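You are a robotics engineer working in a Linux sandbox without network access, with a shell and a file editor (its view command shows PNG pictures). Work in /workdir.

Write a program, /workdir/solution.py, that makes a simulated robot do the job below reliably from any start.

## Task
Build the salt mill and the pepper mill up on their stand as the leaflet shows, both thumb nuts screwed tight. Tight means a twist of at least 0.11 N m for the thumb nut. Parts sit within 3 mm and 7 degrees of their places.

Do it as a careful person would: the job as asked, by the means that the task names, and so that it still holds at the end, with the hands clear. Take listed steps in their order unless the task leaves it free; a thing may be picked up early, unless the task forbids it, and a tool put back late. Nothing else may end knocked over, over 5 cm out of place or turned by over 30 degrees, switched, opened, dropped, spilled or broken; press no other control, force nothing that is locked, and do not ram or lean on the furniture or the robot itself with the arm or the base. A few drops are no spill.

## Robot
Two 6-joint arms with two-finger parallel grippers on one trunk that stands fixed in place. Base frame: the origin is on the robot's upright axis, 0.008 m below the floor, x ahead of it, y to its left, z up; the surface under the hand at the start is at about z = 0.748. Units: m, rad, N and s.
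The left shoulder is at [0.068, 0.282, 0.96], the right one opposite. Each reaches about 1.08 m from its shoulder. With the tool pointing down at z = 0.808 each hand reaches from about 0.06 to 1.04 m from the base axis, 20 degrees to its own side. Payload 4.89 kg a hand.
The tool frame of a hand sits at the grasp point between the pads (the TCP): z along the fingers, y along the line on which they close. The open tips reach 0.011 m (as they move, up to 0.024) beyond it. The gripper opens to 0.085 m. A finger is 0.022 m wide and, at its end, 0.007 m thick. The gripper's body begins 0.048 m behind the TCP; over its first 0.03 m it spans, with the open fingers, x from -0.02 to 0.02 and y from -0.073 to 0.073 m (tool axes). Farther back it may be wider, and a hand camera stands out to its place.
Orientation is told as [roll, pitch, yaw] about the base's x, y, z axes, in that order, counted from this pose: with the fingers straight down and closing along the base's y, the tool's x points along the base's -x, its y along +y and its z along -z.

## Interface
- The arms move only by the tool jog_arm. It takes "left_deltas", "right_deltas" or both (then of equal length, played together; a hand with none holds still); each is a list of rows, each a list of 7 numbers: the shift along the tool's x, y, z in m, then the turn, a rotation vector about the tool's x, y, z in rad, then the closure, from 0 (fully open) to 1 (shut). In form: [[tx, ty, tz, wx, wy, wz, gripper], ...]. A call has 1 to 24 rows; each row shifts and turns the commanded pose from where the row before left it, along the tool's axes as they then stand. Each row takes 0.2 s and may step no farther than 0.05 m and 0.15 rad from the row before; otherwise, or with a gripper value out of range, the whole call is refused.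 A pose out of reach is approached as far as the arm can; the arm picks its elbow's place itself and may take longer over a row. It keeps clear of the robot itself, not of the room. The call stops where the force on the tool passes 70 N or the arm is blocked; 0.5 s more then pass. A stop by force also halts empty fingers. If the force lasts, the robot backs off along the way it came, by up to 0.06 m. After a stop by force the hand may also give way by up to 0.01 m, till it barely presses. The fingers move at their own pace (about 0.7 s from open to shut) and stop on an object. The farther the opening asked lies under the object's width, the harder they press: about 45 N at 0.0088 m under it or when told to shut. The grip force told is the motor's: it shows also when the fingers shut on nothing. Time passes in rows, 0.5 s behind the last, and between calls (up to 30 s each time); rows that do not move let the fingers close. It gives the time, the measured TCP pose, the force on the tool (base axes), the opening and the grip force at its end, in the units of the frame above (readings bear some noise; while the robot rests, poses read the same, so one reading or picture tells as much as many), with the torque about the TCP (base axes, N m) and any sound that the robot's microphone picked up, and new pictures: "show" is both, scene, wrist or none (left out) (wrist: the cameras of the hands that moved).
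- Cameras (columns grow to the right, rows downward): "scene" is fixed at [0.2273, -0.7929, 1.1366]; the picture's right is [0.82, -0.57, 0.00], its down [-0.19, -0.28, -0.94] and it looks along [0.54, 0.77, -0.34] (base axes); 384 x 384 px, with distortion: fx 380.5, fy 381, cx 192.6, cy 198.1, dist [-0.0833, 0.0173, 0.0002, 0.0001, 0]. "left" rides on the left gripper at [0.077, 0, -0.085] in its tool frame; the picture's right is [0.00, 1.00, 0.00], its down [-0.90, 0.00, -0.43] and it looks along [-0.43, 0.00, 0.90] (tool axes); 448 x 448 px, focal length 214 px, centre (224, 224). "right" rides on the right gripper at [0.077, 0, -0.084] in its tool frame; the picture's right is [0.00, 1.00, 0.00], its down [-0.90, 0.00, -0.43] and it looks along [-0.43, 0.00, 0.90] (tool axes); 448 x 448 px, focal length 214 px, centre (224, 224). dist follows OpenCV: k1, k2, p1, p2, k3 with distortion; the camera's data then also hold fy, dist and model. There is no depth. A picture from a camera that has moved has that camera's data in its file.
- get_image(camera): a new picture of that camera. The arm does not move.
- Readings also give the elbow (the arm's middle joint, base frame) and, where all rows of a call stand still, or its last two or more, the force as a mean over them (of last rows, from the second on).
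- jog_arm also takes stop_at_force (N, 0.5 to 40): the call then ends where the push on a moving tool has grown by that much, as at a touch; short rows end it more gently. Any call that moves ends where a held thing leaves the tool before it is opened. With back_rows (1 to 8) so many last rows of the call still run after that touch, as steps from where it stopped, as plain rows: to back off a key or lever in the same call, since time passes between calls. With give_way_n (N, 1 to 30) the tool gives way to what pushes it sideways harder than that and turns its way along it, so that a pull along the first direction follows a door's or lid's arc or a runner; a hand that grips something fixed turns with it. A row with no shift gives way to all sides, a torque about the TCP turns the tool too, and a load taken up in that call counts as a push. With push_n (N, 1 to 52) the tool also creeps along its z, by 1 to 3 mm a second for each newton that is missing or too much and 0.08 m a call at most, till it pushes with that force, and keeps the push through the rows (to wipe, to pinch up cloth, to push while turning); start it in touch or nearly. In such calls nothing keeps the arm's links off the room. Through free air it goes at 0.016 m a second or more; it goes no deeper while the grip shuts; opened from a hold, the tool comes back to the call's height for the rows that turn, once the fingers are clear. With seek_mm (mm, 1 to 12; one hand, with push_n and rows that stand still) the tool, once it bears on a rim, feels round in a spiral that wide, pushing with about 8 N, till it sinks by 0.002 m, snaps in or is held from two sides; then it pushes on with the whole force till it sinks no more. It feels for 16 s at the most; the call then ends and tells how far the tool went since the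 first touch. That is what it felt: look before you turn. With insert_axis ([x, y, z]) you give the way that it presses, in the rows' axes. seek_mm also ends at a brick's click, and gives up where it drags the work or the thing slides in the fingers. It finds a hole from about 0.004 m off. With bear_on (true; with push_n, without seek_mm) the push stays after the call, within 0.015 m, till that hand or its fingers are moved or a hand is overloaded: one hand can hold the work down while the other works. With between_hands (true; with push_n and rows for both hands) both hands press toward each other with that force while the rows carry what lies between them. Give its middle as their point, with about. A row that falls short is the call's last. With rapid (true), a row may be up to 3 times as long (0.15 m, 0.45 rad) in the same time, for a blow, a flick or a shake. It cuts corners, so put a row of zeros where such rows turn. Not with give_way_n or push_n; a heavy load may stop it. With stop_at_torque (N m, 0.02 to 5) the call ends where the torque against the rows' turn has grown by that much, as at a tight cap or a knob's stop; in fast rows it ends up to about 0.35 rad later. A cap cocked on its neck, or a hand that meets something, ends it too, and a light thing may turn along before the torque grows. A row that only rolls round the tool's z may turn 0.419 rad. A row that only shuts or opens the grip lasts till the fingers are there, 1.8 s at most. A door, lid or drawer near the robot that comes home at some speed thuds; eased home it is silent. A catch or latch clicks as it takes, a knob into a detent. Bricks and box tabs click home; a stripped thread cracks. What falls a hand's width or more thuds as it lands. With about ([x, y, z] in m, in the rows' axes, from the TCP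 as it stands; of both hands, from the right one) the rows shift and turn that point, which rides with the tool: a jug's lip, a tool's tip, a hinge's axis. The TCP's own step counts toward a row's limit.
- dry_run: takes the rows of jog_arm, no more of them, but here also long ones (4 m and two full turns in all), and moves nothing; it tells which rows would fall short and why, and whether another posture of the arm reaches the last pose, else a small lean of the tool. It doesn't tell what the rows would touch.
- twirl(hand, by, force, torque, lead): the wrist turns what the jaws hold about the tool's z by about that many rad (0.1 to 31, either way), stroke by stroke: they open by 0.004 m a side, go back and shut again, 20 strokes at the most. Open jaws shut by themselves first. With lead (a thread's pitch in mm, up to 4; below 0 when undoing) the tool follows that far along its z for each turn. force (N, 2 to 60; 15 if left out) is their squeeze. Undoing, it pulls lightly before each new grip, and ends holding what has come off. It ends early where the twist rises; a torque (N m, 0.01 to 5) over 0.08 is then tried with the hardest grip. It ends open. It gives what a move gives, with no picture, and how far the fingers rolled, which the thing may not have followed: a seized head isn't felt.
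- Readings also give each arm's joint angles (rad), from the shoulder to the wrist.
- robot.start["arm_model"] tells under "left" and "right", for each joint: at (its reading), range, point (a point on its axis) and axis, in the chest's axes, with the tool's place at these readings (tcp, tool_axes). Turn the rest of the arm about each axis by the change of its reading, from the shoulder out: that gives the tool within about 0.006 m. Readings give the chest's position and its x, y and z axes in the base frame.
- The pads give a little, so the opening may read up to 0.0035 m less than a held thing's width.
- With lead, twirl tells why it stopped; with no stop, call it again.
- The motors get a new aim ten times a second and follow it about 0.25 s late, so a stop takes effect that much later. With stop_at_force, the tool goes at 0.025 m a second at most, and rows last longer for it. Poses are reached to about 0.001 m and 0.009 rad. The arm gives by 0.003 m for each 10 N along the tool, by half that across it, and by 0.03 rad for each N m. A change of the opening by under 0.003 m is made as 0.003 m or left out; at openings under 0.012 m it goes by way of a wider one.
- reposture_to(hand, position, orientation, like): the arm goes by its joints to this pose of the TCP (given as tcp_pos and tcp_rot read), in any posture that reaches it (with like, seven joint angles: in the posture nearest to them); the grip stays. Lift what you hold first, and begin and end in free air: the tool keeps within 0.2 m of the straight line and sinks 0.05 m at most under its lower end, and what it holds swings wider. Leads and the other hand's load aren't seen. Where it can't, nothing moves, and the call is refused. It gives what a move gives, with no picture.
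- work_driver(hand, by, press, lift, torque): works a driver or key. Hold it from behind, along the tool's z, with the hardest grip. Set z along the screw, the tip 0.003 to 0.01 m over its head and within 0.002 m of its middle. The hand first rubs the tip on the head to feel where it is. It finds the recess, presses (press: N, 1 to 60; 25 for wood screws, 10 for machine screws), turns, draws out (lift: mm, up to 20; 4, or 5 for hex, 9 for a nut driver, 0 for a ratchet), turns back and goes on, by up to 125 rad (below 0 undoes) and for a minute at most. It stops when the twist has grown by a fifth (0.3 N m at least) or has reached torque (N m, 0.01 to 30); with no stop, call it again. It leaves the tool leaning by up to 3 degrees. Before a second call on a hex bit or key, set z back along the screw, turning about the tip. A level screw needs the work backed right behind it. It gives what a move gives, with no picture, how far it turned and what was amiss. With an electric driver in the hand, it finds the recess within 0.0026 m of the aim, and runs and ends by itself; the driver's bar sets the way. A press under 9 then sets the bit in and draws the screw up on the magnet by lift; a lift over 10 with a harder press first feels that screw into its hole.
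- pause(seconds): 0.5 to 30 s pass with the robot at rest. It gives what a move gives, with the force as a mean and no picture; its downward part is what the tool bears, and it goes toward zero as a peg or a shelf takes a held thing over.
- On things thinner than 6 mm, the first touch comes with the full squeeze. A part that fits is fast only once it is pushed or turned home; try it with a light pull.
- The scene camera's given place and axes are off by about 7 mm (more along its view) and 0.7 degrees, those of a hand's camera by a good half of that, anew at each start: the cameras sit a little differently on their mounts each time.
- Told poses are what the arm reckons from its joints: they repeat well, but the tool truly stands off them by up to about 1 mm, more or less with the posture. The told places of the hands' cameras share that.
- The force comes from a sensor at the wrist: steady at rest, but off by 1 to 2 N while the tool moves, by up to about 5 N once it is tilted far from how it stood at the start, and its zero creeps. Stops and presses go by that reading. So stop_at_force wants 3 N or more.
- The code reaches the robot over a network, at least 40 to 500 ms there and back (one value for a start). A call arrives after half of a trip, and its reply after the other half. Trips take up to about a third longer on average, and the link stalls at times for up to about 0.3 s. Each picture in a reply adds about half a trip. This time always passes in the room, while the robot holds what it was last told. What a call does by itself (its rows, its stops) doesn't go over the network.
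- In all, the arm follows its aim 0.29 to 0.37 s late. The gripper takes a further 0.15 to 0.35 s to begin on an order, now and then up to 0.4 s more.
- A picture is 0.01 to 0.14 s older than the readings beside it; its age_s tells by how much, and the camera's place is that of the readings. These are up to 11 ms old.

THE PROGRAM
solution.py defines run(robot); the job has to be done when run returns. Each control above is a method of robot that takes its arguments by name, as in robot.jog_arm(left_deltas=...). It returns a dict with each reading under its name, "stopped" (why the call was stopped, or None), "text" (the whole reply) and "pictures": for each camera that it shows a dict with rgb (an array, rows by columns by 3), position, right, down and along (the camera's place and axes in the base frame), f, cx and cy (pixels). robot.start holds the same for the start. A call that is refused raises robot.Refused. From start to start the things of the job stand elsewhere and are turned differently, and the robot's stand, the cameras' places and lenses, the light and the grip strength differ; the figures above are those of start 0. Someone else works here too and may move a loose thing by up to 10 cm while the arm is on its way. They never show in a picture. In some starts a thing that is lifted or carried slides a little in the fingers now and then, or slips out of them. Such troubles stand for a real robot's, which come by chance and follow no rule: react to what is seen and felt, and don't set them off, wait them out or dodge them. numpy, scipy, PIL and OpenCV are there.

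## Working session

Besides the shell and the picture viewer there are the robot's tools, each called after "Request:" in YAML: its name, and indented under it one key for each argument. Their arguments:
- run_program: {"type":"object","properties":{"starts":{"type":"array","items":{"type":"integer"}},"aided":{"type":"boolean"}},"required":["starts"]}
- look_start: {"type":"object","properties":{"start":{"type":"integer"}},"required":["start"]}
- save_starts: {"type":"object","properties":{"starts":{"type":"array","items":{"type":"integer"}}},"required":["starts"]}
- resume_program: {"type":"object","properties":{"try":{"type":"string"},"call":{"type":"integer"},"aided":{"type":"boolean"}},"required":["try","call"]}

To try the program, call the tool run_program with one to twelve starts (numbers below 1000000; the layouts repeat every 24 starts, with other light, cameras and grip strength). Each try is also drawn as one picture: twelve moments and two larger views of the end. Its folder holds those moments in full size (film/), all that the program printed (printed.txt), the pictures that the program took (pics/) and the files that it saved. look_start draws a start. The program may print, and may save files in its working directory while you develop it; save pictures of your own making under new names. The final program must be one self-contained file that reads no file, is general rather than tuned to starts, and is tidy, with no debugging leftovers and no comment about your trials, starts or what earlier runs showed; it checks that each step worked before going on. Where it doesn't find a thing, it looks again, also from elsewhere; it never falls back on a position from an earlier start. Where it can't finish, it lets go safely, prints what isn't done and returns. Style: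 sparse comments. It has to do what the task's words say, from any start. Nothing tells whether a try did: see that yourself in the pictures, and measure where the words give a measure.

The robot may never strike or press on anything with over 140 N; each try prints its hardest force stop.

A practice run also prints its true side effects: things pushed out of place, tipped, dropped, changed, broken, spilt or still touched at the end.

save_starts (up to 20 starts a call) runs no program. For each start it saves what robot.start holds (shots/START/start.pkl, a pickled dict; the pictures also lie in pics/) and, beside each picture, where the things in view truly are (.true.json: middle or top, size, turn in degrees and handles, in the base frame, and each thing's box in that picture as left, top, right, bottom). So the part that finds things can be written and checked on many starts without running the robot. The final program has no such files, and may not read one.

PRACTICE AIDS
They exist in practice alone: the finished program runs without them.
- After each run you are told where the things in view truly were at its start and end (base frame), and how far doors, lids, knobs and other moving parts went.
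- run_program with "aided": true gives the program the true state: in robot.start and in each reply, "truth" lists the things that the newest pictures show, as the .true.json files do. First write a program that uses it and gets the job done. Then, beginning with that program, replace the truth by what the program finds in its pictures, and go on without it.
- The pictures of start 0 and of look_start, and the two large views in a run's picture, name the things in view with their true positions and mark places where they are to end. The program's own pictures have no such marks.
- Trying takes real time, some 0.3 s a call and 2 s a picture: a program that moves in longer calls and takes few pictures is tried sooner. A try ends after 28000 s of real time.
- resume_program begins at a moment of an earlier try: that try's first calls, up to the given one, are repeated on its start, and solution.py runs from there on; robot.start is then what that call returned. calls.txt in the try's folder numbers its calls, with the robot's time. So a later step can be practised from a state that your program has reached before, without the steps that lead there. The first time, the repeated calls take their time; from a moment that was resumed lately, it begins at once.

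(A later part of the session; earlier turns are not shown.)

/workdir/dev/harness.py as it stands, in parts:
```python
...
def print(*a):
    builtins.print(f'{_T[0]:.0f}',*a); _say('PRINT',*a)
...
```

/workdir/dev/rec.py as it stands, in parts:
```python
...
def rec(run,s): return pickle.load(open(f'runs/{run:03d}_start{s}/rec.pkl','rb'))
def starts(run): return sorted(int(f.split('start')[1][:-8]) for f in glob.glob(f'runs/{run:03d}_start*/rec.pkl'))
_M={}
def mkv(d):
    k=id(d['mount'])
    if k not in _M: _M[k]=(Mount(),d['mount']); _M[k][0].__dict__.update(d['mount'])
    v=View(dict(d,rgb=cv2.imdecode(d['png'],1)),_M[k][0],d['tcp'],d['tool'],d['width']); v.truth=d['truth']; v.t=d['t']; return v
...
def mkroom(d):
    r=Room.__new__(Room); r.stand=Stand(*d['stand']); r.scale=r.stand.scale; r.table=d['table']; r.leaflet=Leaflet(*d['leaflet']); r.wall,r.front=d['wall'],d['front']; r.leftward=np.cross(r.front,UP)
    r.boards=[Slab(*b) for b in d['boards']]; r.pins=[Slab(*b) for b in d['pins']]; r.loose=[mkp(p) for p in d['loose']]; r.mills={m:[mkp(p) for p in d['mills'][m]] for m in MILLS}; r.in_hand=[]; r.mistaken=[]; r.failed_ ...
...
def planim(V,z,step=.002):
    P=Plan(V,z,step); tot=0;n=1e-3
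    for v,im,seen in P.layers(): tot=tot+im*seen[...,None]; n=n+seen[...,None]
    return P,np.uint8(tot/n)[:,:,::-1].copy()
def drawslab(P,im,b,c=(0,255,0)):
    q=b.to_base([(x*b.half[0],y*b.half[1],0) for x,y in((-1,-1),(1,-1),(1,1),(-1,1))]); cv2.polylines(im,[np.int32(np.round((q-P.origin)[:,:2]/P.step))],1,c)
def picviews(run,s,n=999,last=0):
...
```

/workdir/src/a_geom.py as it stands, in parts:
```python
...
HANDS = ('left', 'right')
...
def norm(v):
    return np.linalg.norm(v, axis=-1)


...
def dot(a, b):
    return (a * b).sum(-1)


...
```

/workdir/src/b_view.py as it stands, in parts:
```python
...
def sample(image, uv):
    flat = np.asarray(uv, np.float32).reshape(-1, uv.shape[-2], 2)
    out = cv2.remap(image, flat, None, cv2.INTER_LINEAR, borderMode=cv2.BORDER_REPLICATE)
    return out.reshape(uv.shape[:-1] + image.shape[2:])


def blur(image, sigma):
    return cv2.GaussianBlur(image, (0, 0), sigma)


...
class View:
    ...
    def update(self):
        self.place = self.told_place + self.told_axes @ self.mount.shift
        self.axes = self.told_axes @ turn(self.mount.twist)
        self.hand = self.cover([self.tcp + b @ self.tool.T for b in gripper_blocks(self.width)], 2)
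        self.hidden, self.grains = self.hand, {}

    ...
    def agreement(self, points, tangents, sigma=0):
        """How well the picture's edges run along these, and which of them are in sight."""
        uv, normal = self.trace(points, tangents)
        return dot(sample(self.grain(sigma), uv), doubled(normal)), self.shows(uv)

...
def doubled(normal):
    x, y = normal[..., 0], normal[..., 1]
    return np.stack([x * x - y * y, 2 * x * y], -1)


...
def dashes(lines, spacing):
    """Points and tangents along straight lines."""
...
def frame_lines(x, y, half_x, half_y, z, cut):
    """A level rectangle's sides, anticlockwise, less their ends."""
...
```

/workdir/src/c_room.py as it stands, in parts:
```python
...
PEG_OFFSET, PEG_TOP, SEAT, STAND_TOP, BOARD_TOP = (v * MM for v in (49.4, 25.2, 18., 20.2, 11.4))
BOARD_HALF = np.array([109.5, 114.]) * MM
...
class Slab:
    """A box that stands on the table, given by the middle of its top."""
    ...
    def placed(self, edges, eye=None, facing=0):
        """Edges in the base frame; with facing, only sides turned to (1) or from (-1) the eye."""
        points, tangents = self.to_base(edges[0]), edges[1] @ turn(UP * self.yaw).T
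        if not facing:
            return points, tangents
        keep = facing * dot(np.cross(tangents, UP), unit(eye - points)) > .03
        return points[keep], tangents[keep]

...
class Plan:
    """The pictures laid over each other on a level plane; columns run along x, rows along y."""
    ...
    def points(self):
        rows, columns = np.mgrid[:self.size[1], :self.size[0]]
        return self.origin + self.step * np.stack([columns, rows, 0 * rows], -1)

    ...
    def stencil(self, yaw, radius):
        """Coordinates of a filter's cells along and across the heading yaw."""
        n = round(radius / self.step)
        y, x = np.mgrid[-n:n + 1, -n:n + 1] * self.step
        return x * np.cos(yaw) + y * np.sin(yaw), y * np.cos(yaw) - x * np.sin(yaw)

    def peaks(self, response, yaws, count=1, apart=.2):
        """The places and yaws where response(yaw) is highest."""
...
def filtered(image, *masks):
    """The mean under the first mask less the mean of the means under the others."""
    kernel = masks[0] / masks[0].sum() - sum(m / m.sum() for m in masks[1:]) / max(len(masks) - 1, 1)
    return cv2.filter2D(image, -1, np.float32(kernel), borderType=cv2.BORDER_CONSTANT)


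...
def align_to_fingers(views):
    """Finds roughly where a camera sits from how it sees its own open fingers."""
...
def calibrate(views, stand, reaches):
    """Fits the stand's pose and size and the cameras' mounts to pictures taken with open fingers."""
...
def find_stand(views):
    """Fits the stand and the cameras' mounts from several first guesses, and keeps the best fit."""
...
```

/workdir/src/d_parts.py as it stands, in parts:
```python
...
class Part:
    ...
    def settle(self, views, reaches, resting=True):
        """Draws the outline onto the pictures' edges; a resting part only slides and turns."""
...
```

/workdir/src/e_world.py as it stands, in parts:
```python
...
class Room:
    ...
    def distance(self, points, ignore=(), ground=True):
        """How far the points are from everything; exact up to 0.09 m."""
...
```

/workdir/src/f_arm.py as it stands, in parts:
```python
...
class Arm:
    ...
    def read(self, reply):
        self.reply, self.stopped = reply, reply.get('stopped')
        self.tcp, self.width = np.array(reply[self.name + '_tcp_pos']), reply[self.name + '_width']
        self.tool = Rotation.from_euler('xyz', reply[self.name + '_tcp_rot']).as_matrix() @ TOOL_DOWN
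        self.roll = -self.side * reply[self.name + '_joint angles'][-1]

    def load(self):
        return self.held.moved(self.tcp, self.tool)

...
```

```bash
cd /workdir && cat dev/harness.py | head -120; ls runs | sed 's/_start.*//' | uniq -c | tr '\n' ' '; df -h . | tail -1
```

```text
# ---- dev harness
import pickle,time,traceback,builtins
np.set_printoptions(suppress=True,precision=1,linewidth=200)
_LOG=[];_REC=[];_J=[None];_T=[0]
def _say(*a):
    _LOG.append(f'{_T[0]:.0f} '+' '.join(map(str,a))); open('log.txt','a').write(_LOG[-1]+'\n')
def print(*a):
    builtins.print(f'{_T[0]:.0f}',*a); _say('PRINT',*a)
def _d(p): return None if p is None else f'{p.kind}{p.middle*1e3} tilt{np.degrees(np.arccos(p.axis[2].clip(-1,1))):.0f} r{p.rating:.2f} b{p.tint[0]:.2f}'
def _pv(v):
    if not hasattr(v,'_p'): v._p=dict(png=cv2.imencode('.png',v.rgb)[1],f=v.f,cx=v.middle[0]+.5,cy=v.middle[1]+.5,position=v.told_place,right=v.told_axes[:,0],down=v.told_axes[:,1],along=v.told_axes[:,2],mount=v.mount.__dict__,tcp=v.tcp,tool=v.tool,width=v.width,truth=getattr(v,'truth',None),t=getattr(v,'t',0))
    return v._p
def _pp(p): return None if p is None else (p.kind,p.middle.copy(),p.axis.copy(),p.scale,p.rating,p.tint,p.square)
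def _room(r): return dict(stand=(r.stand.top.copy(),r.stand.yaw,r.scale),table=r.table,leaflet=(r.leaflet.top,r.leaflet.yaw),wall=r.wall,front=r.front,boards=[(b.top.copy(),b.yaw,b.half,b.scale) for b in r.boards],pins=[(b.top,b.yaw,b.half,b.scale) for b in r.pins],loose=[_pp(p) for p in r.loose],mills={m:[_pp(p) for p in r.mills[m]] for m in MILLS})
def _tr(p,views):
    T=[t for v in views[::-1] for t in (getattr(v,'truth',None) or []) if p.kind in t['name'].split() and (p.kind!='shaft' or 'burr' in t['name'])]
    if not T: return ''
    t=min(T,key=lambda t:norm(t['centre']-p.middle)); return f"| {t['name'][:5]} err{(p.middle-t['centre'])*1e3} tilt{t['tilt']}"
def _wrap(owner,name,after=None,before=None):
    f=globals()[name] if owner is None else getattr(owner,name)
    def g(*a,**k):
        if before: before(*a,**k)
        r=f(*a,**k)
        if after: after(r,*a,**k)
        return r
    if owner is None: globals()[name]=g
    else: setattr(owner,name,g)
_V=[]
def _pic(v,arm): v.truth=arm.robot.last.get('truth'); v.t=_T[0]; _V.append(v); del _V[:-8]
_wrap(Arm,'picture',_pic)
def _ex(p,kind,views,spot,room,*a,**k):
    if not a: _REC.append(('examine',kind,[_pv(v) for v in views],spot.copy(),_room(room),_pp(p))); _say('  examine',len(views),_d(p),_tr(p,views))
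_wrap(None,'examine',_ex)
def _cand(r,room,kind,views,tiles,count): _REC.append(('candidates',kind,[_pv(v) for v in views],tiles,_room(room))); _say('  cand',kind,len(views),[(tuple(int(x) for x in p.middle[:2]*1e3),round(float(p.rating),2)) for p in r])
_wrap(Room,'candidates',_cand)
_wrap(Job,'survey',lambda r,j,o:_say('survey',j.room.stand.top*1e3,round(np.degrees(j.room.stand.yaw),1),round(j.room.scale,3),len(j.room.boards),len(j.room.loose),(j.room.leaflet.top-j.room.stand.top)*1e3,round((j.room.leaflet.top-j.room.wall)@j.room.front,2)))
def _fit(j,k,m): _say('FIT',k,m,'call',j.robot.n); _REC.append(('fit',k,m,j.robot.n,_room(j.room),[a.mount.__dict__ for a in j.arms],list(j.done)))
_wrap(Job,'fit',before=_fit)
_wrap(Job,'pick',lambda r,j,p,g:_say('  gripped w',round((g.arm.width-g.width)*1e3,1)),lambda j,p,g:_say('  pick',g.arm.name,'lean',g.lean,'tilt',round(np.arccos(-g.tool[2,2].clip(-1,1)),2),'merit',round(g.merit,2),'held',g.held.middle*1e3))
_wrap(Job,'put_down',lambda r,j,a,*x:_say('  set at',a.tcp*1e3),lambda j,a,h=():_say('  put_down handy',len(h)))
def _hold(j,a): _V.clear(); j._h=a.held
def _held(r,j,a): _REC.append(('hold',_pp(j._h),[_pv(v) for v in _V],None,_room(j.room))); _say('  hold',_d(a.load()),_tr(a.load(),_V[-1:]),f'slide{r*1e3:.1f} st{j.room.stand.agreement(_V[-1:]):.2f}')
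_wrap(Job,'check_hold',_held,_hold)
_wrap(Job,'on_mill',lambda r,j,k,m:(_say('  on_mill',_d(r)),_REC.append(('on_mill',k,[_pv(v) for v in _V[-3:]],m,_room(j.room)))))
_wrap(Job,'refind_stand',lambda r,j:_say('  stand',j.room.stand.top*1e3,np.degrees(j.room.stand.yaw)))
_wrap(Job,'mount',lambda r,j,p,g,m:_say('  after',_d(j.room.home(p.kind,m).rate(_V[-1:])),_tr(j.room.home(p.kind,m),_V[-1:])))
def _low(r,a,h,*x):
    if a.stopped: _say('    touch',round(r*1e3,1),'' if not a.held else (a.load().foot-min((_J[0].room.home(a.held.kind,m).foot for m in MILLS),key=lambda f:norm(level(f-a.load().foot))))*1e3)
_wrap(Arm,'lower',_low)
_wrap(Job,'insert',lambda r,j,a,m,*x:_say('  seated',(a.load().foot-j.room.home(a.held.kind,m).foot)*1e3,a.reply[a.name+'_wrist_force']))
_wrap(Job,'__init__',lambda r,j,rb:_J.__setitem__(0,j))
class _R:
    def __init__(s,r): s.r=r; s.start=r.start; s.Refused=r.Refused; s.n=0; s.t0=time.time(); s.cpu=time.process_time()
    def __getattr__(s,n):
        def f(**k):
            s.cpu=time.process_time()
            if time.time()-s.t0>_LIMIT: raise TimeoutError('wall')
            s.n+=1; r=s.last=getattr(s.r,n)(**k); _T[0]=r.get('time',_T[0])
            if n=='twirl': _say('  twirl',r.get('fingers rolled'),r['stopped'],r[k['hand']+'_tcp_pos'])
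            elif r.get('stopped') and 'as was asked' not in r['stopped']: _say('  STOP',s.n,r['stopped'])
            return r
        return f
_run=run; _LIMIT=4200
def _watch(r):
    import os,sys,threading
    while True:
        threading.Event().wait(5)
        if time.process_time()-r.cpu>150 or time.time()-r.t0>_LIMIT+400:
            for f in sys._current_frames().values(): _say('WATCHDOG',''.join(traceback.format_stack(f))[-900:])
            os._exit(1)
def run(robot):
    r=_R(robot)
    import threading; threading.Thread(target=_watch,args=(r,),daemon=True).start()
    try: _run(r)
    except Exception: print(traceback.format_exc()[-900:])
    _say('cpu',round(time.process_time()))
    pickle.dump(_REC,open('rec.pkl','wb'))

_wrap(None,'best_stroke',lambda r,room,arms,p:_say('  stroke',_d(p),r and (r[0].name,'tilt',round(np.arccos(-r[2][2,2].clip(-1,1)),2),'spread',round(r[3]*1e3),r[4]*1e3)))
_wrap(Job,'slide_out',lambda r,j,p:_say('  slid',r,_d(p)))
_K=[]
def _cmp0(room,v): _K[:]=[p for p in room.loose if p.rating]
def _cmp1(r,room,v):
    for p in _K:
        if not p.rating: _say('  GONE?',_d(p))
_wrap(Room,'compare',_cmp1,_cmp0)
      1 002       1 004       1 005       1 006       1 007       1 008       2 009      12 010       1 011       1 012       1 013       1 014       1 015      12 016      11 017      12 018      12 019       1 020      12 021      12 022      12 023      12 024       1 025       4 026      12 027      12 028       1 029      12 030      12 031      12 032 /dev/vda        252G   15G   68G  18% /
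```

```bash
cd /workdir && cat src/b_view.py && cat runs/032_start161/printed.txt
```

```text
# ---------------------------------------------------------------- gripper

FULL_OPEN = .0853
LENS = np.array([.077, 0., -.085])


def tip_reach(width):
    """How far the finger tips stand beyond the TCP at this opening."""
    return np.sqrt(.0571 ** 2 - (width / 2 - .0049) ** 2) - .0325


def gripper_blocks(width):
    """Corner points of the convex blocks that make up the gripper, in tool axes."""
    h, tip = width / 2 / MM, tip_reach(width) / MM
    bend = .59 - np.arcsin((h - 4.9) / 57.1)
    knee = (30.6 + 33 * np.cos(bend), -83 + 33 * np.sin(bend))
    inner, outer = (h + 8, tip - 44), (h + 25, tip - 50)

    def bar(*ends):
        return [(y + 6.5 * np.cos(a), z + 6.5 * np.sin(a))
                for y, z in ends for a in np.arange(8) * np.pi / 4]

    shapes = [(11, [(y, z) for y in (h, h + 7) for z in (tip - 2, tip - 38)]),
              (8, [(y, z) for y in (h + 7, h + 14) for z in (tip - 7, tip - 45)]),
              (19, bar((12.7, -77), inner)), (9, bar(inner, outer)), (14, bar(outer, knee)),
              (15, [(0, -49), (18, -49), (32, -62), (42, -84), (0, -84)])]
    return [np.array([(x, side * y, z) for x in (-half, half) for y, z in shape]) * MM
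            for half, shape in shapes for side in (-1, 1)]


# ---------------------------------------------------------------- pictures

def sample(image, uv):
    flat = np.asarray(uv, np.float32).reshape(-1, uv.shape[-2], 2)
    out = cv2.remap(image, flat, None, cv2.INTER_LINEAR, borderMode=cv2.BORDER_REPLICATE)
    return out.reshape(uv.shape[:-1] + image.shape[2:])


def blur(image, sigma):
    return cv2.GaussianBlur(image, (0, 0), sigma)


def stress_hue(change, colour):
    """Weighs a change of hue more than one of shade."""
    along = colour / (norm(colour)[..., None] + 1e-3)
    return 2.5 * change - 1.5 * dot(change, along)[..., None] * along


def slopes(image):
    """Colour gradients along columns and rows, in units of a barely clear edge."""
    floor = 3.5 + .035 * norm(image)[..., None]
    return [stress_hue(d, image) / floor for d in np.gradient(image, axis=(1, 0))]


def grain_of(dx, dy):
    """Edge direction per pixel as a doubled angle; its length nears 1 on clear edges."""
    xx, yy = dot(dx, dx), dot(dy, dy)
    return np.stack([xx - yy, 2 * dot(dx, dy)], -1) / (xx + yy + 1)[..., None]


def tint_of(colour):
    """Log brightness, warmth (red over blue) and redness (red over green)."""
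    c = np.log(colour + 6)
    return np.stack([c.mean(-1), c[..., 0] - c[..., 2], c[..., 0] - c[..., 1]], -1)


class Mount:
    """How a hand camera truly sits against its told place, in its own axes."""

    def __init__(self):
        self.shift, self.twist, self.grey = np.zeros(3), np.zeros(3), np.zeros(3)


class View:
    """A hand camera's picture with the pose of the hand that took it."""

    def __init__(self, picture, mount, tcp, tool, width):
        self.rgb, self.mount = np.asarray(picture['rgb']), mount
        self.tcp, self.tool, self.width = tcp, tool, width
        self.f, self.middle = picture['f'], np.array([picture['cx'], picture['cy']]) - .5
        self.told_place = np.array(picture['position'], float)
        self.told_axes = turn(turn_vector(np.array([picture[k] for k in ('right', 'down', 'along')]).T))
        self.image = blur(self.rgb.astype(np.float32), .6)
        self.update()

    def update(self):
        self.place = self.told_place + self.told_axes @ self.mount.shift
        self.axes = self.told_axes @ turn(self.mount.twist)
        self.hand = self.cover([self.tcp + b @ self.tool.T for b in gripper_blocks(self.width)], 2)
        self.hidden, self.grains = self.hand, {}

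    def project(self, points):
        local = (points - self.place) @ self.axes
        return self.middle + self.f * local[..., :2] / np.maximum(local[..., 2:], .005)

    def cover(self, blocks, margin=0):
        mask = np.zeros(self.rgb.shape[:2], np.uint8)
        for block in blocks:
            hull = cv2.convexHull(np.round(self.project(block) * 4).astype(np.int32))
            cv2.fillConvexPoly(mask, hull, 1, shift=2)
        return cv2.dilate(mask, np.ones((2 * margin + 1,) * 2, np.uint8)) > 0

    def shows(self, uv):
        size = np.array(self.rgb.shape[1::-1])
        at = np.clip(np.round(uv), 0, size - 1).astype(int)
        return ((at > 1) & (at < size - 2)).all(-1) & ~self.hidden[at[..., 1], at[..., 0]]

    def tint(self, uv):
        return tint_of(sample(self.image, uv))

    def grain(self, sigma=0):
        if sigma not in self.grains:
            if sigma:
                self.grains[sigma] = blur(self.grain(), sigma) * np.float32(np.hypot(1, sigma / 1.5))
            else:
                self.grains[0] = grain_of(*slopes(blur(self.image, .5))) * ~self.hidden[..., None]
        return self.grains[sigma]

    def trace(self, points, tangents):
        uv = self.project(points)
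        along = unit(self.project(points + tangents * 1e-4) - uv)
        return uv, np.stack([along[..., 1], -along[..., 0]], -1)

    def agreement(self, points, tangents, sigma=0):
        """How well the picture's edges run along these, and which of them are in sight."""
        uv, normal = self.trace(points, tangents)
        return dot(sample(self.grain(sigma), uv), doubled(normal)), self.shows(uv)

    def match(self, points, tangents, reach, spread=1.):
        """Nearest clear edges: pixels per metre of each point, offset in pixels, trust."""
        uv, normal = self.trace(points, tangents)
        steps = np.arange(-reach - 1.5, reach + 1.51, .5)
        line = uv[:, None] + steps[:, None] * normal[:, None]
        aside = spread * normal[:, None, ::-1] * [1, -1]
        strip = sum(sample(self.image, line + k * aside) for k in (-1.5, -.5, .5, 1.5)) / 4
        edge = norm(stress_hue(strip[:, 2:] - strip[:, :-2], strip[:, 1:-1]))
        edge /= 3.5 + .035 * norm(strip.mean(1))[:, None]
        before, here, after = edge[:, :-2], edge[:, 1:-1], edge[:, 2:]
        merit = here * (here >= before) * (here > after) / (here + 3)
        best = np.argmax(merit * np.exp(-(steps[2:-2] / reach) ** 2), 1)
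        at = np.arange(len(uv)), best
        a, b, c = before[at], here[at], after[at]
        offset = steps[2:-2][best] + np.clip(.25 * (c - a) / np.maximum(2 * b - a - c, 1e-6), -.5, .5)
        trust = (merit[at] > 0) * b * b / (b * b + 1) * self.shows(uv + offset[:, None] * normal)
        depth = np.maximum((points - self.place) @ self.axes[:, 2], .005)
        slope = np.c_[self.f * normal, -dot(normal, uv - self.middle)] @ self.axes.T
        return slope / depth[:, None], offset, trust * self.shows(uv)


def doubled(normal):
    x, y = normal[..., 0], normal[..., 1]
    return np.stack([x * x - y * y, 2 * x * y], -1)


def robust_step(rows, offsets, trust, stiffness, strain, tolerance):
    """Least squares that shrugs off outliers; each unknown is also drawn back by its strain."""
    step, prior = np.zeros(rows.shape[1]), np.square(stiffness)
    for widen in (4, 2, 1, 1):
        weight = trust / (1 + ((offsets - rows @ step) / (widen * tolerance)) ** 2) ** 2
        weighted = rows.T * weight
        step = np.linalg.solve(weighted @ rows + np.diag(prior), weighted @ offsets - prior * strain)
    return step


def dashes(lines, spacing):
    """Points and tangents along straight lines."""
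    points, tangents = [], []
    for a, b in np.array(lines, float):
        n = max(1, round(norm(b - a) / spacing))
        points += [a + (b - a) * (i + .5) / n for i in range(n)]
        tangents += [unit(b - a)] * n
    return np.array(points), np.array(tangents)


def frame_lines(x, y, half_x, half_y, z, cut):
    """A level rectangle's sides, anticlockwise, less their ends."""
    a, b = half_x - cut, half_y - cut
    sides = [(-a, -half_y, a, -half_y), (half_x, -b, half_x, b),
             (a, half_y, -a, half_y), (-half_x, b, -half_x, -b)]
    return [[(x + s[0], y + s[1], z), (x + s[2], y + s[3], z)] for s in sides]


salt shaft: a shaft was not found
salt shaft: a shaft was not found
salt shaft: a shaft was not found
salt shaft: the shaft did not go on
pepper shaft: a shaft was not found
pepper shaft: a shaft was not found
pepper shaft: a shaft was not found
pepper shaft: a shaft was not found
Trouble: the shaft of the pepper mill could not be fitted
Not done: pepper shaft, salt ring, pepper ring, salt spring, pepper spring, salt bush, pepper bush, salt body, pepper body, salt guide, pepper guide, salt head, pepper head, salt nut, pepper nut
```

```bash
cd /workdir && export OMP_NUM_THREADS=1 && cat > dev/boards.py <<'E'
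exec(open('dev/rec.py').read())
def cands(views, table, stand, n=8):
    plan = Plan(views, table + BOARD_TOP * stand.scale, .003)
    grain, half = blur(plan.grain(), .7), BOARD_HALF * stand.scale
    beside = stand.distance(plan.points()) > .09
    def response(yaw):
        u, v = np.abs(plan.stencil(yaw, .19))
        along = np.float32(grain @ [np.cos(2 * yaw), np.sin(2 * yaw)])
        return beside * filtered(along, (abs(u - half[0]) < .002) & (v < half[1]), (abs(v - half[1]) < .002) & (u < half[0])) / 2
    found=[]
    for score, top, yaw in plan.peaks(response, np.arange(0, np.pi, .025), n, .04):
        board = Slab(top, yaw, BOARD_HALF, stand.scale); board.settle(views, (3, 2, 2))
        found.append((score, board.agreement(views), board))
    return found
def show(tag,found):
    out=[];B=[]
    for i,(s,a,b) in sorted(enumerate(found),key=lambda x:-x[1][0]-x[1][1]):
        ok=all(o.distance(b.top)>.09 for o in B)
        if ok: B.append(b); out.append(f'#{i} {s:.2f}+{a:.2f} ({b.top[0]*1e3:.0f},{b.top[1]*1e3:.0f})')
    print(tag,' | '.join(out[:4]),flush=True)
if __name__=='__main__':
  for run in map(int,sys.argv[1:]):
    for s in starts(run):
        R=rec(run,s); c=next(r for r in R if r[0]=='candidates'); _M.clear()
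        V=[mkv(d) for d in c[2]]; room=mkroom(c[4]); del R
        pickle.dump((c[2],c[4]),open(f'/tmp/sv_{run}_{s}.pkl','wb'))
        show(f'{run}:{s} n{len(room.boards)}',cands(V,room.table,room.stand))
E
cat > dev/p161c.py <<'E'
exec(open('dev/boards.py').read().split("if __name__")[0])
V=picviews(32,161,40)
for h in HANDS: align_to_fingers([v for v in V[:14] if v.hand_name==h])
for v in V: v.update()
stand=find_stand(V[:14])
import copy
for n in (20,21,22,23,24):
    S=V[:n]; calibrate(S,stand,(4,3,2,2)); room=Room(S,stand)
    F=cands(S,room.table,stand); show(n,F); print([(round(float(s),2),round(float(a),2),int(b.top[0]*1e3),int(b.top[1]*1e3)) for s,a,b in F])
P,im=planim(S,room.table+.0114)
for s,a,b in F[:8]: drawslab(P,im,b,(0,255,0) if s+a>.45 else (0,0,255))
cv2.imwrite('m.png',im)
E
(python3 dev/p161c.py > /tmp/a.txt 2>&1 &) ; time python3 dev/boards.py 30 31; cat /tmp/a.txt; head -60 runs/032_start161/calls.txt | cut -c1-100 | tail -5; ls runs/032_start161/pics | head -70 | tr '\n' ' '
```

```text
30:140 n2 #0 0.75+0.73 (614,208) | #1 0.66+0.64 (677,-309) | #5 0.31+0.72 (872,570) | #6 0.29+0.22 (932,-365)
30:143 n2 #0 0.64+0.65 (850,-198) | #1 0.58+0.57 (689,299) | #2 0.42+-0.00 (1011,174) | #6 0.32+0.01 (1074,-19)
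30:144 n2 #0 0.77+0.73 (707,146) | #1 0.69+0.73 (805,-344) | #4 0.34+0.25 (1058,-391)
30:145 n2 #0 0.67+0.67 (673,284) | #1 0.64+0.67 (624,-240) | #6 0.35+0.42 (971,612) | #7 0.33+0.21 (930,287)
30:146 n2 #1 0.65+0.69 (698,-377) | #0 0.66+0.57 (857,140) | #5 0.35+0.34 (636,537) | #4 0.37+0.02 (1061,-93)
30:147 n2 #1 0.74+0.83 (809,-263) | #0 0.76+0.78 (693,264) | #3 0.41+0.64 (871,646) | #7 0.36+0.35 (943,361)
30:148 n2 #1 0.65+0.68 (655,-313) | #0 0.66+0.64 (751,202) | #3 0.35+0.32 (913,-410) | #5 0.35+0.01 (962,-190)
30:149 n2 #0 0.72+0.70 (682,213) | #1 0.70+0.71 (636,-270) | #6 0.32+0.01 (924,-123) | #7 0.31+-0.02 (953,79)
30:150 n2 #0 0.77+0.78 (645,233) | #1 0.62+0.61 (668,-265) | #7 0.30+0.24 (900,303)
30:151 n2 #0 0.66+0.75 (728,233) | #1 0.61+0.55 (819,-277) | #3 0.38+0.69 (880,655) | #2 0.46+0.28 (961,336)
30:152 n2 #0 0.76+0.80 (649,212) | #1 0.76+0.77 (720,-299) | #4 0.35+0.47 (871,594) | #6 0.34+0.19 (977,-346)
30:153 n2 #0 0.73+0.80 (864,-207) | #1 0.57+0.58 (779,267) | #2 0.42+0.10 (1070,176)
31:154 n2 #0 0.74+0.76 (696,226) | #1 0.68+0.73 (619,-287) | #5 0.33+0.27 (953,232)
31:155 n2 #0 0.73+0.73 (775,181) | #1 0.71+0.70 (664,-297) | #4 0.31+0.03 (1044,-5)
31:157 n2 #0 0.65+0.68 (707,-7) | #1 0.65+0.56 (593,517) | #3 0.33+-0.03 (969,215)
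31:158 n2 #0 0.77+0.84 (713,248) | #1 0.66+0.68 (671,-287) | #7 0.31+-0.02 (970,-167)
31:164 n2 #0 0.77+0.78 (614,208) | #1 0.70+0.71 (676,-309) | #4 0.36+0.73 (877,565) | #5 0.34+0.27 (927,-370)
31:167 n2 #0 0.69+0.75 (849,-200) | #1 0.62+0.69 (688,298) | #6 0.35+0.61 (876,715) | #2 0.41+-0.01 (1010,174)
31:169 n2 #0 0.64+0.64 (673,284) | #1 0.63+0.64 (625,-240) | #4 0.35+-0.00 (929,54)
31:171 n2 #1 0.79+0.84 (810,-263) | #0 0.81+0.81 (693,264) | #5 0.35+0.01 (1023,134)
31:172 n2 #0 0.58+0.50 (753,202) | #1 0.55+0.51 (655,-313) | #2 0.32+0.08 (977,-189) | #5 0.31+-0.00 (1012,11)
31:174 n2 #0 0.75+0.77 (645,233) | #1 0.61+0.65 (668,-266) | #7 0.30+0.55 (886,599) | #5 0.34+0.27 (900,304)
31:175 n2 #0 0.73+0.73 (728,233) | #1 0.67+0.59 (819,-278) | #5 0.34+0.24 (957,334) | #6 0.33+-0.06 (1037,93)
31:177 n2 #0 0.69+0.71 (865,-207) | #1 0.51+0.52 (778,267) | #5 0.33+0.62 (942,703) | #2 0.39+0.03 (1069,176)
20 #0 0.71+0.70 (648,152) | #2 0.40+0.73 (946,519) | #1 0.46+0.51 (641,-337) | #7 0.30+0.43 (635,539)
[(0.71, 0.7, 647, 151), (0.46, 0.51, 641, -337), (0.4, 0.73, 945, 518), (0.38, 0.48, 712, 151), (0.35, -0.01, 937, 14), (0.32, 0.35, 647, 101), (0.31, 0.35, 648, 195), (0.3, 0.43, 634, 539)]
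21 #0 0.71+0.69 (648,152) | #2 0.40+0.55 (946,519) | #1 0.47+0.48 (641,-337) | #7 0.30+0.43 (635,539)
[(0.71, 0.69, 647, 151), (0.47, 0.48, 641, -337), (0.4, 0.55, 945, 518), (0.38, 0.47, 711, 151), (0.35, -0.0, 938, 14), (0.32, 0.34, 647, 101), (0.31, 0.34, 647, 195), (0.3, 0.43, 634, 539)]
22 #0 0.71+0.69 (648,152) | #1 0.47+0.49 (641,-337) | #2 0.40+0.55 (946,519) | #7 0.30+0.43 (635,539)
[(0.71, 0.69, 647, 151), (0.47, 0.49, 641, -337), (0.4, 0.55, 945, 518), (0.38, 0.47, 711, 151), (0.35, -0.0, 939, 14), (0.32, 0.34, 647, 101), (0.31, 0.34, 647, 195), (0.3, 0.43, 634, 539)]
23 #0 0.71+0.69 (648,152) | #1 0.48+0.48 (641,-337) | #2 0.40+0.55 (946,519) | #7 0.30+0.43 (635,539)
[(0.71, 0.69, 647, 151), (0.48, 0.48, 641, -337), (0.4, 0.55, 945, 518), (0.38, 0.47, 711, 151), (0.35, -0.01, 938, 14), (0.32, 0.34, 647, 101), (0.31, 0.34, 647, 195), (0.3, 0.43, 634, 539)]
24 #0 0.70+0.69 (648,152) | #1 0.49+0.47 (641,-337) | #2 0.40+0.55 (946,519) | #7 0.30+0.43 (635,539)
[(0.7, 0.69, 647, 151), (0.49, 0.47, 641, -337), (0.4, 0.55, 945, 518), (0.38, 0.48, 711, 151), (0.35, -0.01, 938, 14), (0.32, 0.34, 647, 101), (0.31, 0.34, 648, 195), (0.3, 0.43, 634, 539)]
56 140.9 s jog_arm
57 141.3 s get_image
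58 145.0 s jog_arm
59 145.4 s get_image
60 147.7 s jog_arm
000_left.json 000_left.png 000_right.json 000_right.png 000_scene.json 000_scene.png 008_left.json 008_left.png 010_left.json 010_left.png 012_left.json 012_left.png 015_left.json 015_left.png 017_left.json 017_left.png 019_left.json 019_left.png 022_left.json 022_left.png 026_right.json 026_right.png 028_right.json 028_right.png 030_right.json 030_right.png 033_right.json 033_right.png 035_right.json 035_right.png 037_right.json 037_right.png 040_right.json 040_right.png 044_left.json 044_left.png 046_left.json 046_left.png 049_left.json 049_left.png 051_left.json 051_left.png 054_left.json 054_left.png 058_right.json 058_right.png 060_right.json 060_right.png 063_right.json 063_right.png 065_right.json 065_right.png 068_right.json 068_right.png 071_right.json 071_right.png 073_right.json 073_right.png 075_right.json 075_right.png 079_right.json 079_right.png 081_right.json 081_right.png 084_right.json 084_right.png 086_right.json 086_right.png 088_right.json 088_right.png 
real	1m15.087s
user	1m8.921s
sys	0m6.064s
```

View /workdir/m.png

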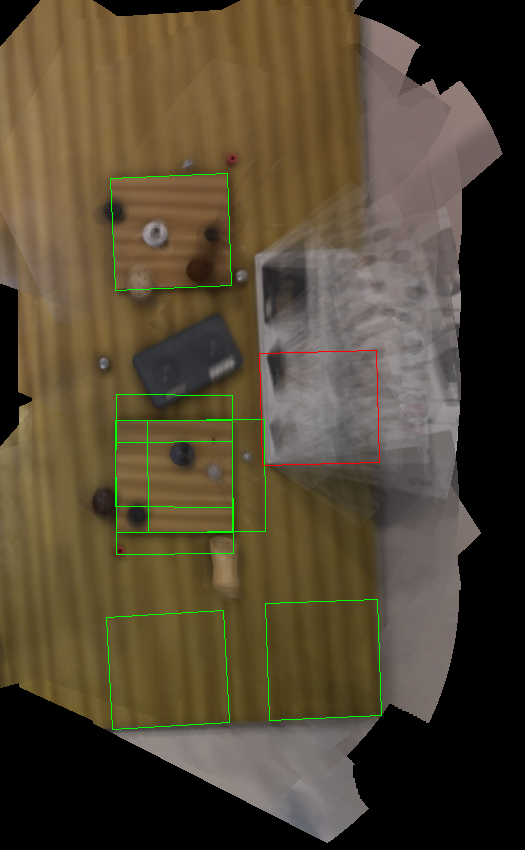

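```bash
cd /workdir && export OMP_NUM_THREADS=1 && (python3 dev/boards.py 23 24 > /tmp/b1.txt 2>&1 & python3 dev/boards.py 27 21 > /tmp/b2.txt 2>&1; wait); cat /tmp/b1.txt /tmp/b2.txt | cut -c1-130; ls /tmp/sv_* | wc -l
```

```text
23:92 n2 #0 0.72+0.66 (614,208) | #1 0.63+0.60 (678,-309) | #4 0.33+0.57 (876,563) | #6 0.30+-0.04 (927,60)
23:96 n2 #0 0.72+0.74 (707,147) | #1 0.71+0.74 (804,-343) | #5 0.35+0.62 (942,558) | #3 0.38+0.29 (1053,-391)
23:97 n2 #0 0.65+0.65 (672,285) | #1 0.63+0.63 (624,-240) | #4 0.36+-0.06 (928,59)
23:98 n2 #1 0.67+0.74 (699,-378) | #0 0.68+0.57 (859,140) | #3 0.38+0.38 (637,540) | #6 0.34+0.05 (1064,-96)
23:99 n2 #0 0.68+0.69 (810,-263) | #1 0.67+0.64 (694,264) | #3 0.35+0.50 (872,648) | #4 0.34+-0.04 (1026,134)
23:100 n2 #0 0.67+0.65 (655,-313) | #1 0.67+0.64 (751,202) | #5 0.33+0.01 (972,-191) | #3 0.34+-0.04 (1001,12)
23:101 n2 #1 0.72+0.77 (636,-270) | #0 0.74+0.74 (682,213) | #5 0.34+0.01 (926,-123) | #6 0.33+-0.02 (955,85)
23:102 n2 #0 0.75+0.73 (645,231) | #1 0.59+0.61 (668,-265) | #7 0.31+0.56 (886,597) | #4 0.34+0.27 (901,302)
23:103 n2 #0 0.70+0.75 (727,232) | #1 0.59+0.51 (818,-278) | #2 0.39+0.25 (957,335) | #4 0.36+-0.05 (1030,93)
23:104 n2 #0 0.68+0.70 (649,214) | #1 0.56+0.48 (720,-297) | #3 0.35+0.65 (873,599) | #6 0.31+0.29 (893,328)
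23:105 n2 #0 0.75+0.80 (864,-208) | #1 0.57+0.56 (778,267) | #3 0.37+0.04 (1073,182)
23:106 n2 #0 0.77+0.84 (698,225) | #1 0.69+0.79 (620,-289) | #4 0.34+0.28 (956,233)
24:107 n2 #0 0.70+0.71 (775,181) | #1 0.63+0.59 (661,-296) | #2 0.34+-0.03 (995,-182)
24:108 n2 #0 0.80+0.68 (768,170) | #1 0.72+0.68 (703,-325) | #6 0.33+0.30 (964,-394)
24:109 n2 #0 0.73+0.74 (708,-6) | #1 0.72+0.66 (594,518) | #6 0.32+-0.04 (969,215)
24:110 n2 #0 0.82+0.86 (714,249) | #1 0.72+0.68 (673,-287) | #7 0.31+-0.07 (1004,30)
24:111 n2 #0 0.72+0.77 (666,-138) | #1 0.64+0.66 (628,339) | #3 0.36+0.00 (944,9) | #6 0.32+-0.07 (917,212)
24:112 n2 #0 0.75+0.74 (780,239) | #1 0.71+0.75 (655,-265) | #4 0.39+0.05 (987,-185) | #2 0.42+0.01 (1012,25)
24:113 n2 #0 0.71+0.77 (649,153) | #1 0.54+0.55 (642,-336) | #2 0.39+0.52 (949,523) | #3 0.36+0.01 (935,15)
24:114 n2 #0 0.68+0.79 (739,-277) | #1 0.66+0.79 (666,216) | #3 0.39+0.82 (868,624) | #5 0.37+-0.01 (976,61)
24:115 n2 #0 0.75+0.70 (747,-310) | #1 0.67+0.61 (772,206) | #2 0.39+0.30 (997,-379)
24:116 n2 #0 0.80+0.81 (614,208) | #1 0.74+0.78 (676,-308) | #4 0.36+0.63 (871,568)
24:117 n2 #0 0.76+0.76 (682,-177) | #1 0.68+0.69 (679,345) | #5 0.34+0.06 (977,200)
24:118 n2 #0 0.68+0.64 (814,175) | #1 0.64+0.67 (687,-308) | #6 0.32+-0.01 (1048,-15)
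27:119 n2 #0 0.69+0.69 (850,-200) | #1 0.61+0.67 (689,297) | #3 0.40+0.71 (875,723) | #2 0.41+-0.00 (1012,169)
27:120 n2 #0 0.73+0.71 (707,147) | #1 0.70+0.73 (805,-342) | #7 0.32+0.58 (942,557) | #3 0.40+0.29 (1055,-395)
27:121 n2 #1 0.61+0.63 (625,-241) | #0 0.63+0.61 (673,284) | #3 0.34+-0.04 (926,54)
27:122 n2 #1 0.66+0.71 (699,-377) | #0 0.66+0.56 (858,140) | #2 0.42+0.42 (637,539) | #7 0.36+0.04 (1061,-95)
27:123 n2 #1 0.72+0.78 (810,-261) | #0 0.73+0.73 (693,264) | #7 0.34+0.66 (872,649) | #3 0.37+-0.02 (1022,132)
27:124 n2 #0 0.64+0.61 (656,-314) | #1 0.63+0.61 (753,202) | #3 0.32+-0.02 (973,-190) | #6 0.30+-0.05 (1008,11)
27:125 n2 #1 0.70+0.74 (637,-270) | #0 0.71+0.71 (683,213) | #4 0.36+0.03 (930,-122) | #6 0.33+-0.02 (952,81)
27:126 n2 #0 0.71+0.70 (645,232) | #1 0.59+0.65 (668,-266) | #4 0.36+0.67 (886,597) | #3 0.37+0.29 (900,303)
27:127 n2 #0 0.74+0.81 (728,233) | #1 0.64+0.62 (818,-277) | #5 0.37+0.54 (879,656) | #2 0.42+0.29 (956,334)
27:128 n2 #0 0.75+0.83 (647,213) | #1 0.73+0.80 (719,-299) | #5 0.34+0.61 (870,594) | #6 0.34+0.20 (972,-346)
27:129 n2 #0 0.69+0.76 (866,-207) | #1 0.55+0.51 (780,268) | #5 0.33+0.59 (938,709) | #3 0.39+0.07 (1068,175)
27:130 n2 #0 0.72+0.72 (697,225) | #1 0.67+0.70 (620,-289)
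21:75 n2 #0 0.81+0.88 (695,265) | #1 0.78+0.88 (809,-263) | #4 0.40+0.70 (872,649) | #6 0.39+0.36 (941,357)
21:76 n2 #0 0.67+0.64 (751,201) | #1 0.63+0.58 (655,-313) | #7 0.31+0.31 (911,-409) | #4 0.34+0.04 (973,-190)
21:78 n2 #0 0.67+0.52 (645,233) | #1 0.55+0.47 (669,-265) | #4 0.31+0.61 (887,601) | #7 0.29+0.25 (897,300)
21:79 n2 #0 0.72+0.80 (727,232) | #1 0.61+0.57 (818,-278) | #6 0.34+0.72 (878,653) | #2 0.44+0.30 (959,335)
21:80 n2 #0 0.70+0.69 (648,213) | #1 0.69+0.59 (720,-299) | #6 0.31+0.23 (973,-350)
21:81 n2 #0 0.70+0.77 (865,-208) | #1 0.54+0.57 (779,267) | #2 0.39+0.06 (1071,176) | #5 0.33+0.01 (1114,-27)
21:82 n2 #0 0.66+0.64 (696,224) | #1 0.61+0.62 (619,-289) | #5 0.30+-0.04 (974,-21)
21:84 n2 #0 0.74+0.66 (767,169) | #1 0.64+0.57 (703,-326) | #3 0.35+0.30 (1018,281) | #4 0.35+0.21 (969,-394)
21:86 n2 #0 0.76+0.78 (714,248) | #1 0.63+0.61 (672,-287)
21:87 n2 #0 0.72+0.74 (668,-137) | #1 0.69+0.71 (628,339)
21:88 n2 #0 0.77+0.76 (778,238) | #1 0.74+0.77 (653,-264) | #5 0.36+0.06 (981,-180) | #3 0.39+-0.01 (1010,25)
21:90 n2 #0 0.73+0.78 (739,-277) | #1 0.67+0.71 (667,216) | #4 0.36+-0.00 (983,68)
72
```

```bash
cd /workdir && export OMP_NUM_THREADS=1 && cat > dev/boards2.py <<'E'
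exec(open('dev/boards.py').read().split("if __name__")[0])
def sides(V,room,F):
    plan = Plan(V, room.table + BOARD_TOP * room.scale, .003); grain=blur(plan.grain(), .7); out=[]
    for s,a,b in F:
        q=[]
        for line in frame_lines(0,0,*b.half,0,.004):
            p,t=b.placed(dashes([line],.003)); q.append(float(dot(sample(grain,((p-plan.origin)/plan.step)[:,:2]),-doubled(t)).mean()))
        back,side=(b.top-room.wall)@room.front,(room.wall-b.top)@room.leftward
        out.append((s,a,sorted(q),back,side,room.leaflet.distance(b.top),b))
    return out
res={}
fs=sorted(glob.glob('/tmp/sv_*'))[int(sys.argv[1])::2]
for f in fs:
    D,r=pickle.load(open(f,'rb')); _M.clear(); V=[mkv(d) for d in D]; room=mkroom(r)
    o=sides(V,room,cands(V,room.table,room.stand))
    res[f]=[(x[:-1]+(min(norm(x[-1].top-b.top) for b in room.boards),)) for x in o]
if sys.argv[1]=='0':
    V=picviews(32,161,24)
    for h in HANDS: align_to_fingers([v for v in V[:14] if v.hand_name==h])
    for v in V: v.update()
    stand=find_stand(V[:14]); calibrate(V,stand,(4,3,2,2)); room=Room(V,stand)
    o=sides(V,room,cands(V,room.table,room.stand))
    res['161']=[(x[:-1]+(min(norm(x[-1].top-b[-1].top) for b in o[:2]),)) for x in o]
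pickle.dump(res,open(f'/tmp/sides{sys.argv[1]}.pkl','wb'))
E
(python3 dev/boards2.py 0 & python3 dev/boards2.py 1; wait); python3 - <<'E'
import pickle,numpy as np
np.set_printoptions(suppress=True,precision=3,linewidth=170)
R={**pickle.load(open('/tmp/sides0.pkl','rb')),**pickle.load(open('/tmp/sides1.pkl','rb'))}
A=np.array([[x[0],x[1],*x[2],*x[3:]] for r in R.values() for x in r])
T=A[A[:,-1]<.01]; F=A[A[:,-1]>.2]; O=A[(A[:,-1]>.01)&(A[:,-1]<.2)]
print('score agree s1 s2 s3 s4 back side leaflet')
for n,X in (('true',T),('false',F),('shifted',O)):
    print(n,len(X)); print(np.percentile(X,[0,5,50,95,100],axis=0))
print(np.array([[x[0],x[1],*x[2],*x[3:]] for x in R['161']]))
G=F[(F[:,6]>.13)&(F[:,7]>.13)&(F[:,8]>.08)]; print('false inside',len(G)); print(G)
E
```

```text
score agree s1 s2 s3 s4 back side leaflet
true 146
[[0.486 0.468 0.173 0.423 0.573 0.611 0.365 0.388 0.131 0.   ]
 [0.561 0.519 0.377 0.559 0.638 0.715 0.37  0.453 0.135 0.   ]
 [0.689 0.696 0.608 0.7   0.766 0.826 0.396 0.762 0.157 0.   ]
 [0.772 0.824 0.75  0.799 0.837 0.892 0.411 1.015 0.177 0.   ]
 [0.819 0.877 0.802 0.858 0.886 0.916 0.465 1.143 0.186 0.   ]]
false 147
[[ 0.285 -0.071 -0.237 -0.077  0.205  0.443  0.083  0.116 -0.101  0.25 ]
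 [ 0.304 -0.056 -0.192 -0.034  0.411  0.549  0.097  0.119 -0.097  0.257]
 [ 0.343  0.04  -0.109  0.066  0.587  0.773  0.12   0.654 -0.087  0.332]
 [ 0.415  0.667 -0.026  0.412  0.783  0.913  0.154  1.067  0.432  0.458]
 [ 0.466  0.82   0.056  0.525  0.814  0.931  0.679  1.089  0.456  0.477]]
shifted 291
[[ 0.28   0.195 -0.331  0.023  0.283  0.401  0.324  0.335  0.096  0.036]
 [ 0.292  0.259 -0.187  0.103  0.388  0.533  0.336  0.428  0.109  0.038]
 [ 0.343  0.356 -0.05   0.266  0.566  0.622  0.394  0.558  0.154  0.049]
 [ 0.412  0.482  0.232  0.44   0.663  0.715  0.453  1.06   0.209  0.076]
 [ 0.454  0.541  0.33   0.55   0.714  0.932  0.472  1.198  0.226  0.168]]
[[ 0.704  0.688  0.668  0.675  0.777  0.779  0.41   0.503  0.167  0.   ]
 [ 0.486  0.468  0.303  0.423  0.603  0.687  0.392  0.992  0.151  0.   ]
 [ 0.399  0.551 -0.125  0.192  0.765  0.803  0.13   0.122  0.394  0.473]
 [ 0.377  0.478 -0.045  0.44   0.53   0.543  0.346  0.5    0.111  0.064]
 [ 0.352 -0.008 -0.099  0.073  0.593  0.892  0.113  0.626 -0.091  0.321]
 [ 0.319  0.342 -0.016  0.238  0.525  0.542  0.408  0.554  0.165  0.05 ]
 [ 0.314  0.341 -0.095  0.238  0.547  0.564  0.412  0.46   0.169  0.044]
 [ 0.301  0.434 -0.088  0.156  0.35   0.837  0.442  0.117  0.399  0.388]]
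false inside 28
[[ 0.395  0.362 -0.067  0.153  0.691  0.725  0.134  0.418  0.118  0.262]
 [ 0.308  0.613 -0.103  0.083  0.588  0.646  0.134  0.139  0.427  0.44 ]
 [ 0.285  0.245 -0.11   0.37   0.395  0.468  0.138  0.439  0.127  0.261]
 [ 0.341  0.271 -0.105  0.251  0.448  0.512  0.135  0.436  0.13   0.266]
 [ 0.311  0.563 -0.096  0.066  0.638  0.64   0.135  0.141  0.424  0.438]
 [ 0.354  0.654 -0.131  0.062  0.749  0.782  0.134  0.138  0.396  0.445]
 [ 0.312  0.292 -0.141  0.383  0.452  0.54   0.141  0.41   0.125  0.27 ]
 [ 0.343  0.281 -0.12   0.379  0.531  0.687  0.138  0.455  0.123  0.258]
 [ 0.379  0.293 -0.112  0.44   0.539  0.56   0.136  1.081  0.117  0.253]
 [ 0.392  0.297 -0.109  0.525  0.553  0.656  0.141  1.045  0.124  0.259]
 [ 0.415  0.287 -0.086  0.521  0.606  0.652  0.136  0.458  0.125  0.25 ]
 [ 0.339  0.249 -0.139  0.421  0.488  0.62   0.132  1.081  0.117  0.257]
 [ 0.304  0.239 -0.107  0.33   0.416  0.443  0.136  0.436  0.13   0.264]
 [ 0.353  0.473 -0.125  0.09   0.71   0.773  0.136  0.132  0.393  0.442]
 [ 0.332  0.267 -0.114  0.392  0.475  0.627  0.14   0.455  0.123  0.257]
 [ 0.335  0.241 -0.083  0.279  0.507  0.629  0.137  0.458  0.124  0.25 ]
 [ 0.441  0.3   -0.146  0.302  0.642  0.652  0.134  0.448  0.125  0.253]
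 [ 0.387  0.25  -0.104  0.471  0.491  0.714  0.135  0.447  0.126  0.252]
 [ 0.328  0.3   -0.077  0.382  0.478  0.567  0.131  1.044  0.124  0.27 ]
 [ 0.398  0.291 -0.14   0.469  0.529  0.72   0.133  1.085  0.121  0.256]
 [ 0.366  0.285 -0.122  0.279  0.481  0.582  0.136  0.435  0.131  0.264]
 [ 0.355  0.669 -0.115  0.085  0.722  0.743  0.135  0.141  0.425  0.437]
 [ 0.345  0.611 -0.138  0.092  0.697  0.722  0.136  0.133  0.391  0.442]
 [ 0.327  0.211 -0.139  0.213  0.604  0.628  0.135  0.444  0.114  0.257]
 [ 0.357  0.353 -0.093  0.157  0.675  0.683  0.131  0.414  0.121  0.268]
 [ 0.464  0.277 -0.165  0.324  0.703  0.785  0.133  0.449  0.124  0.254]
 [ 0.337  0.267 -0.116  0.315  0.387  0.553  0.136  0.435  0.131  0.265]
 [ 0.303  0.55  -0.115  0.083  0.56   0.698  0.135  0.139  0.426  0.438]]
```

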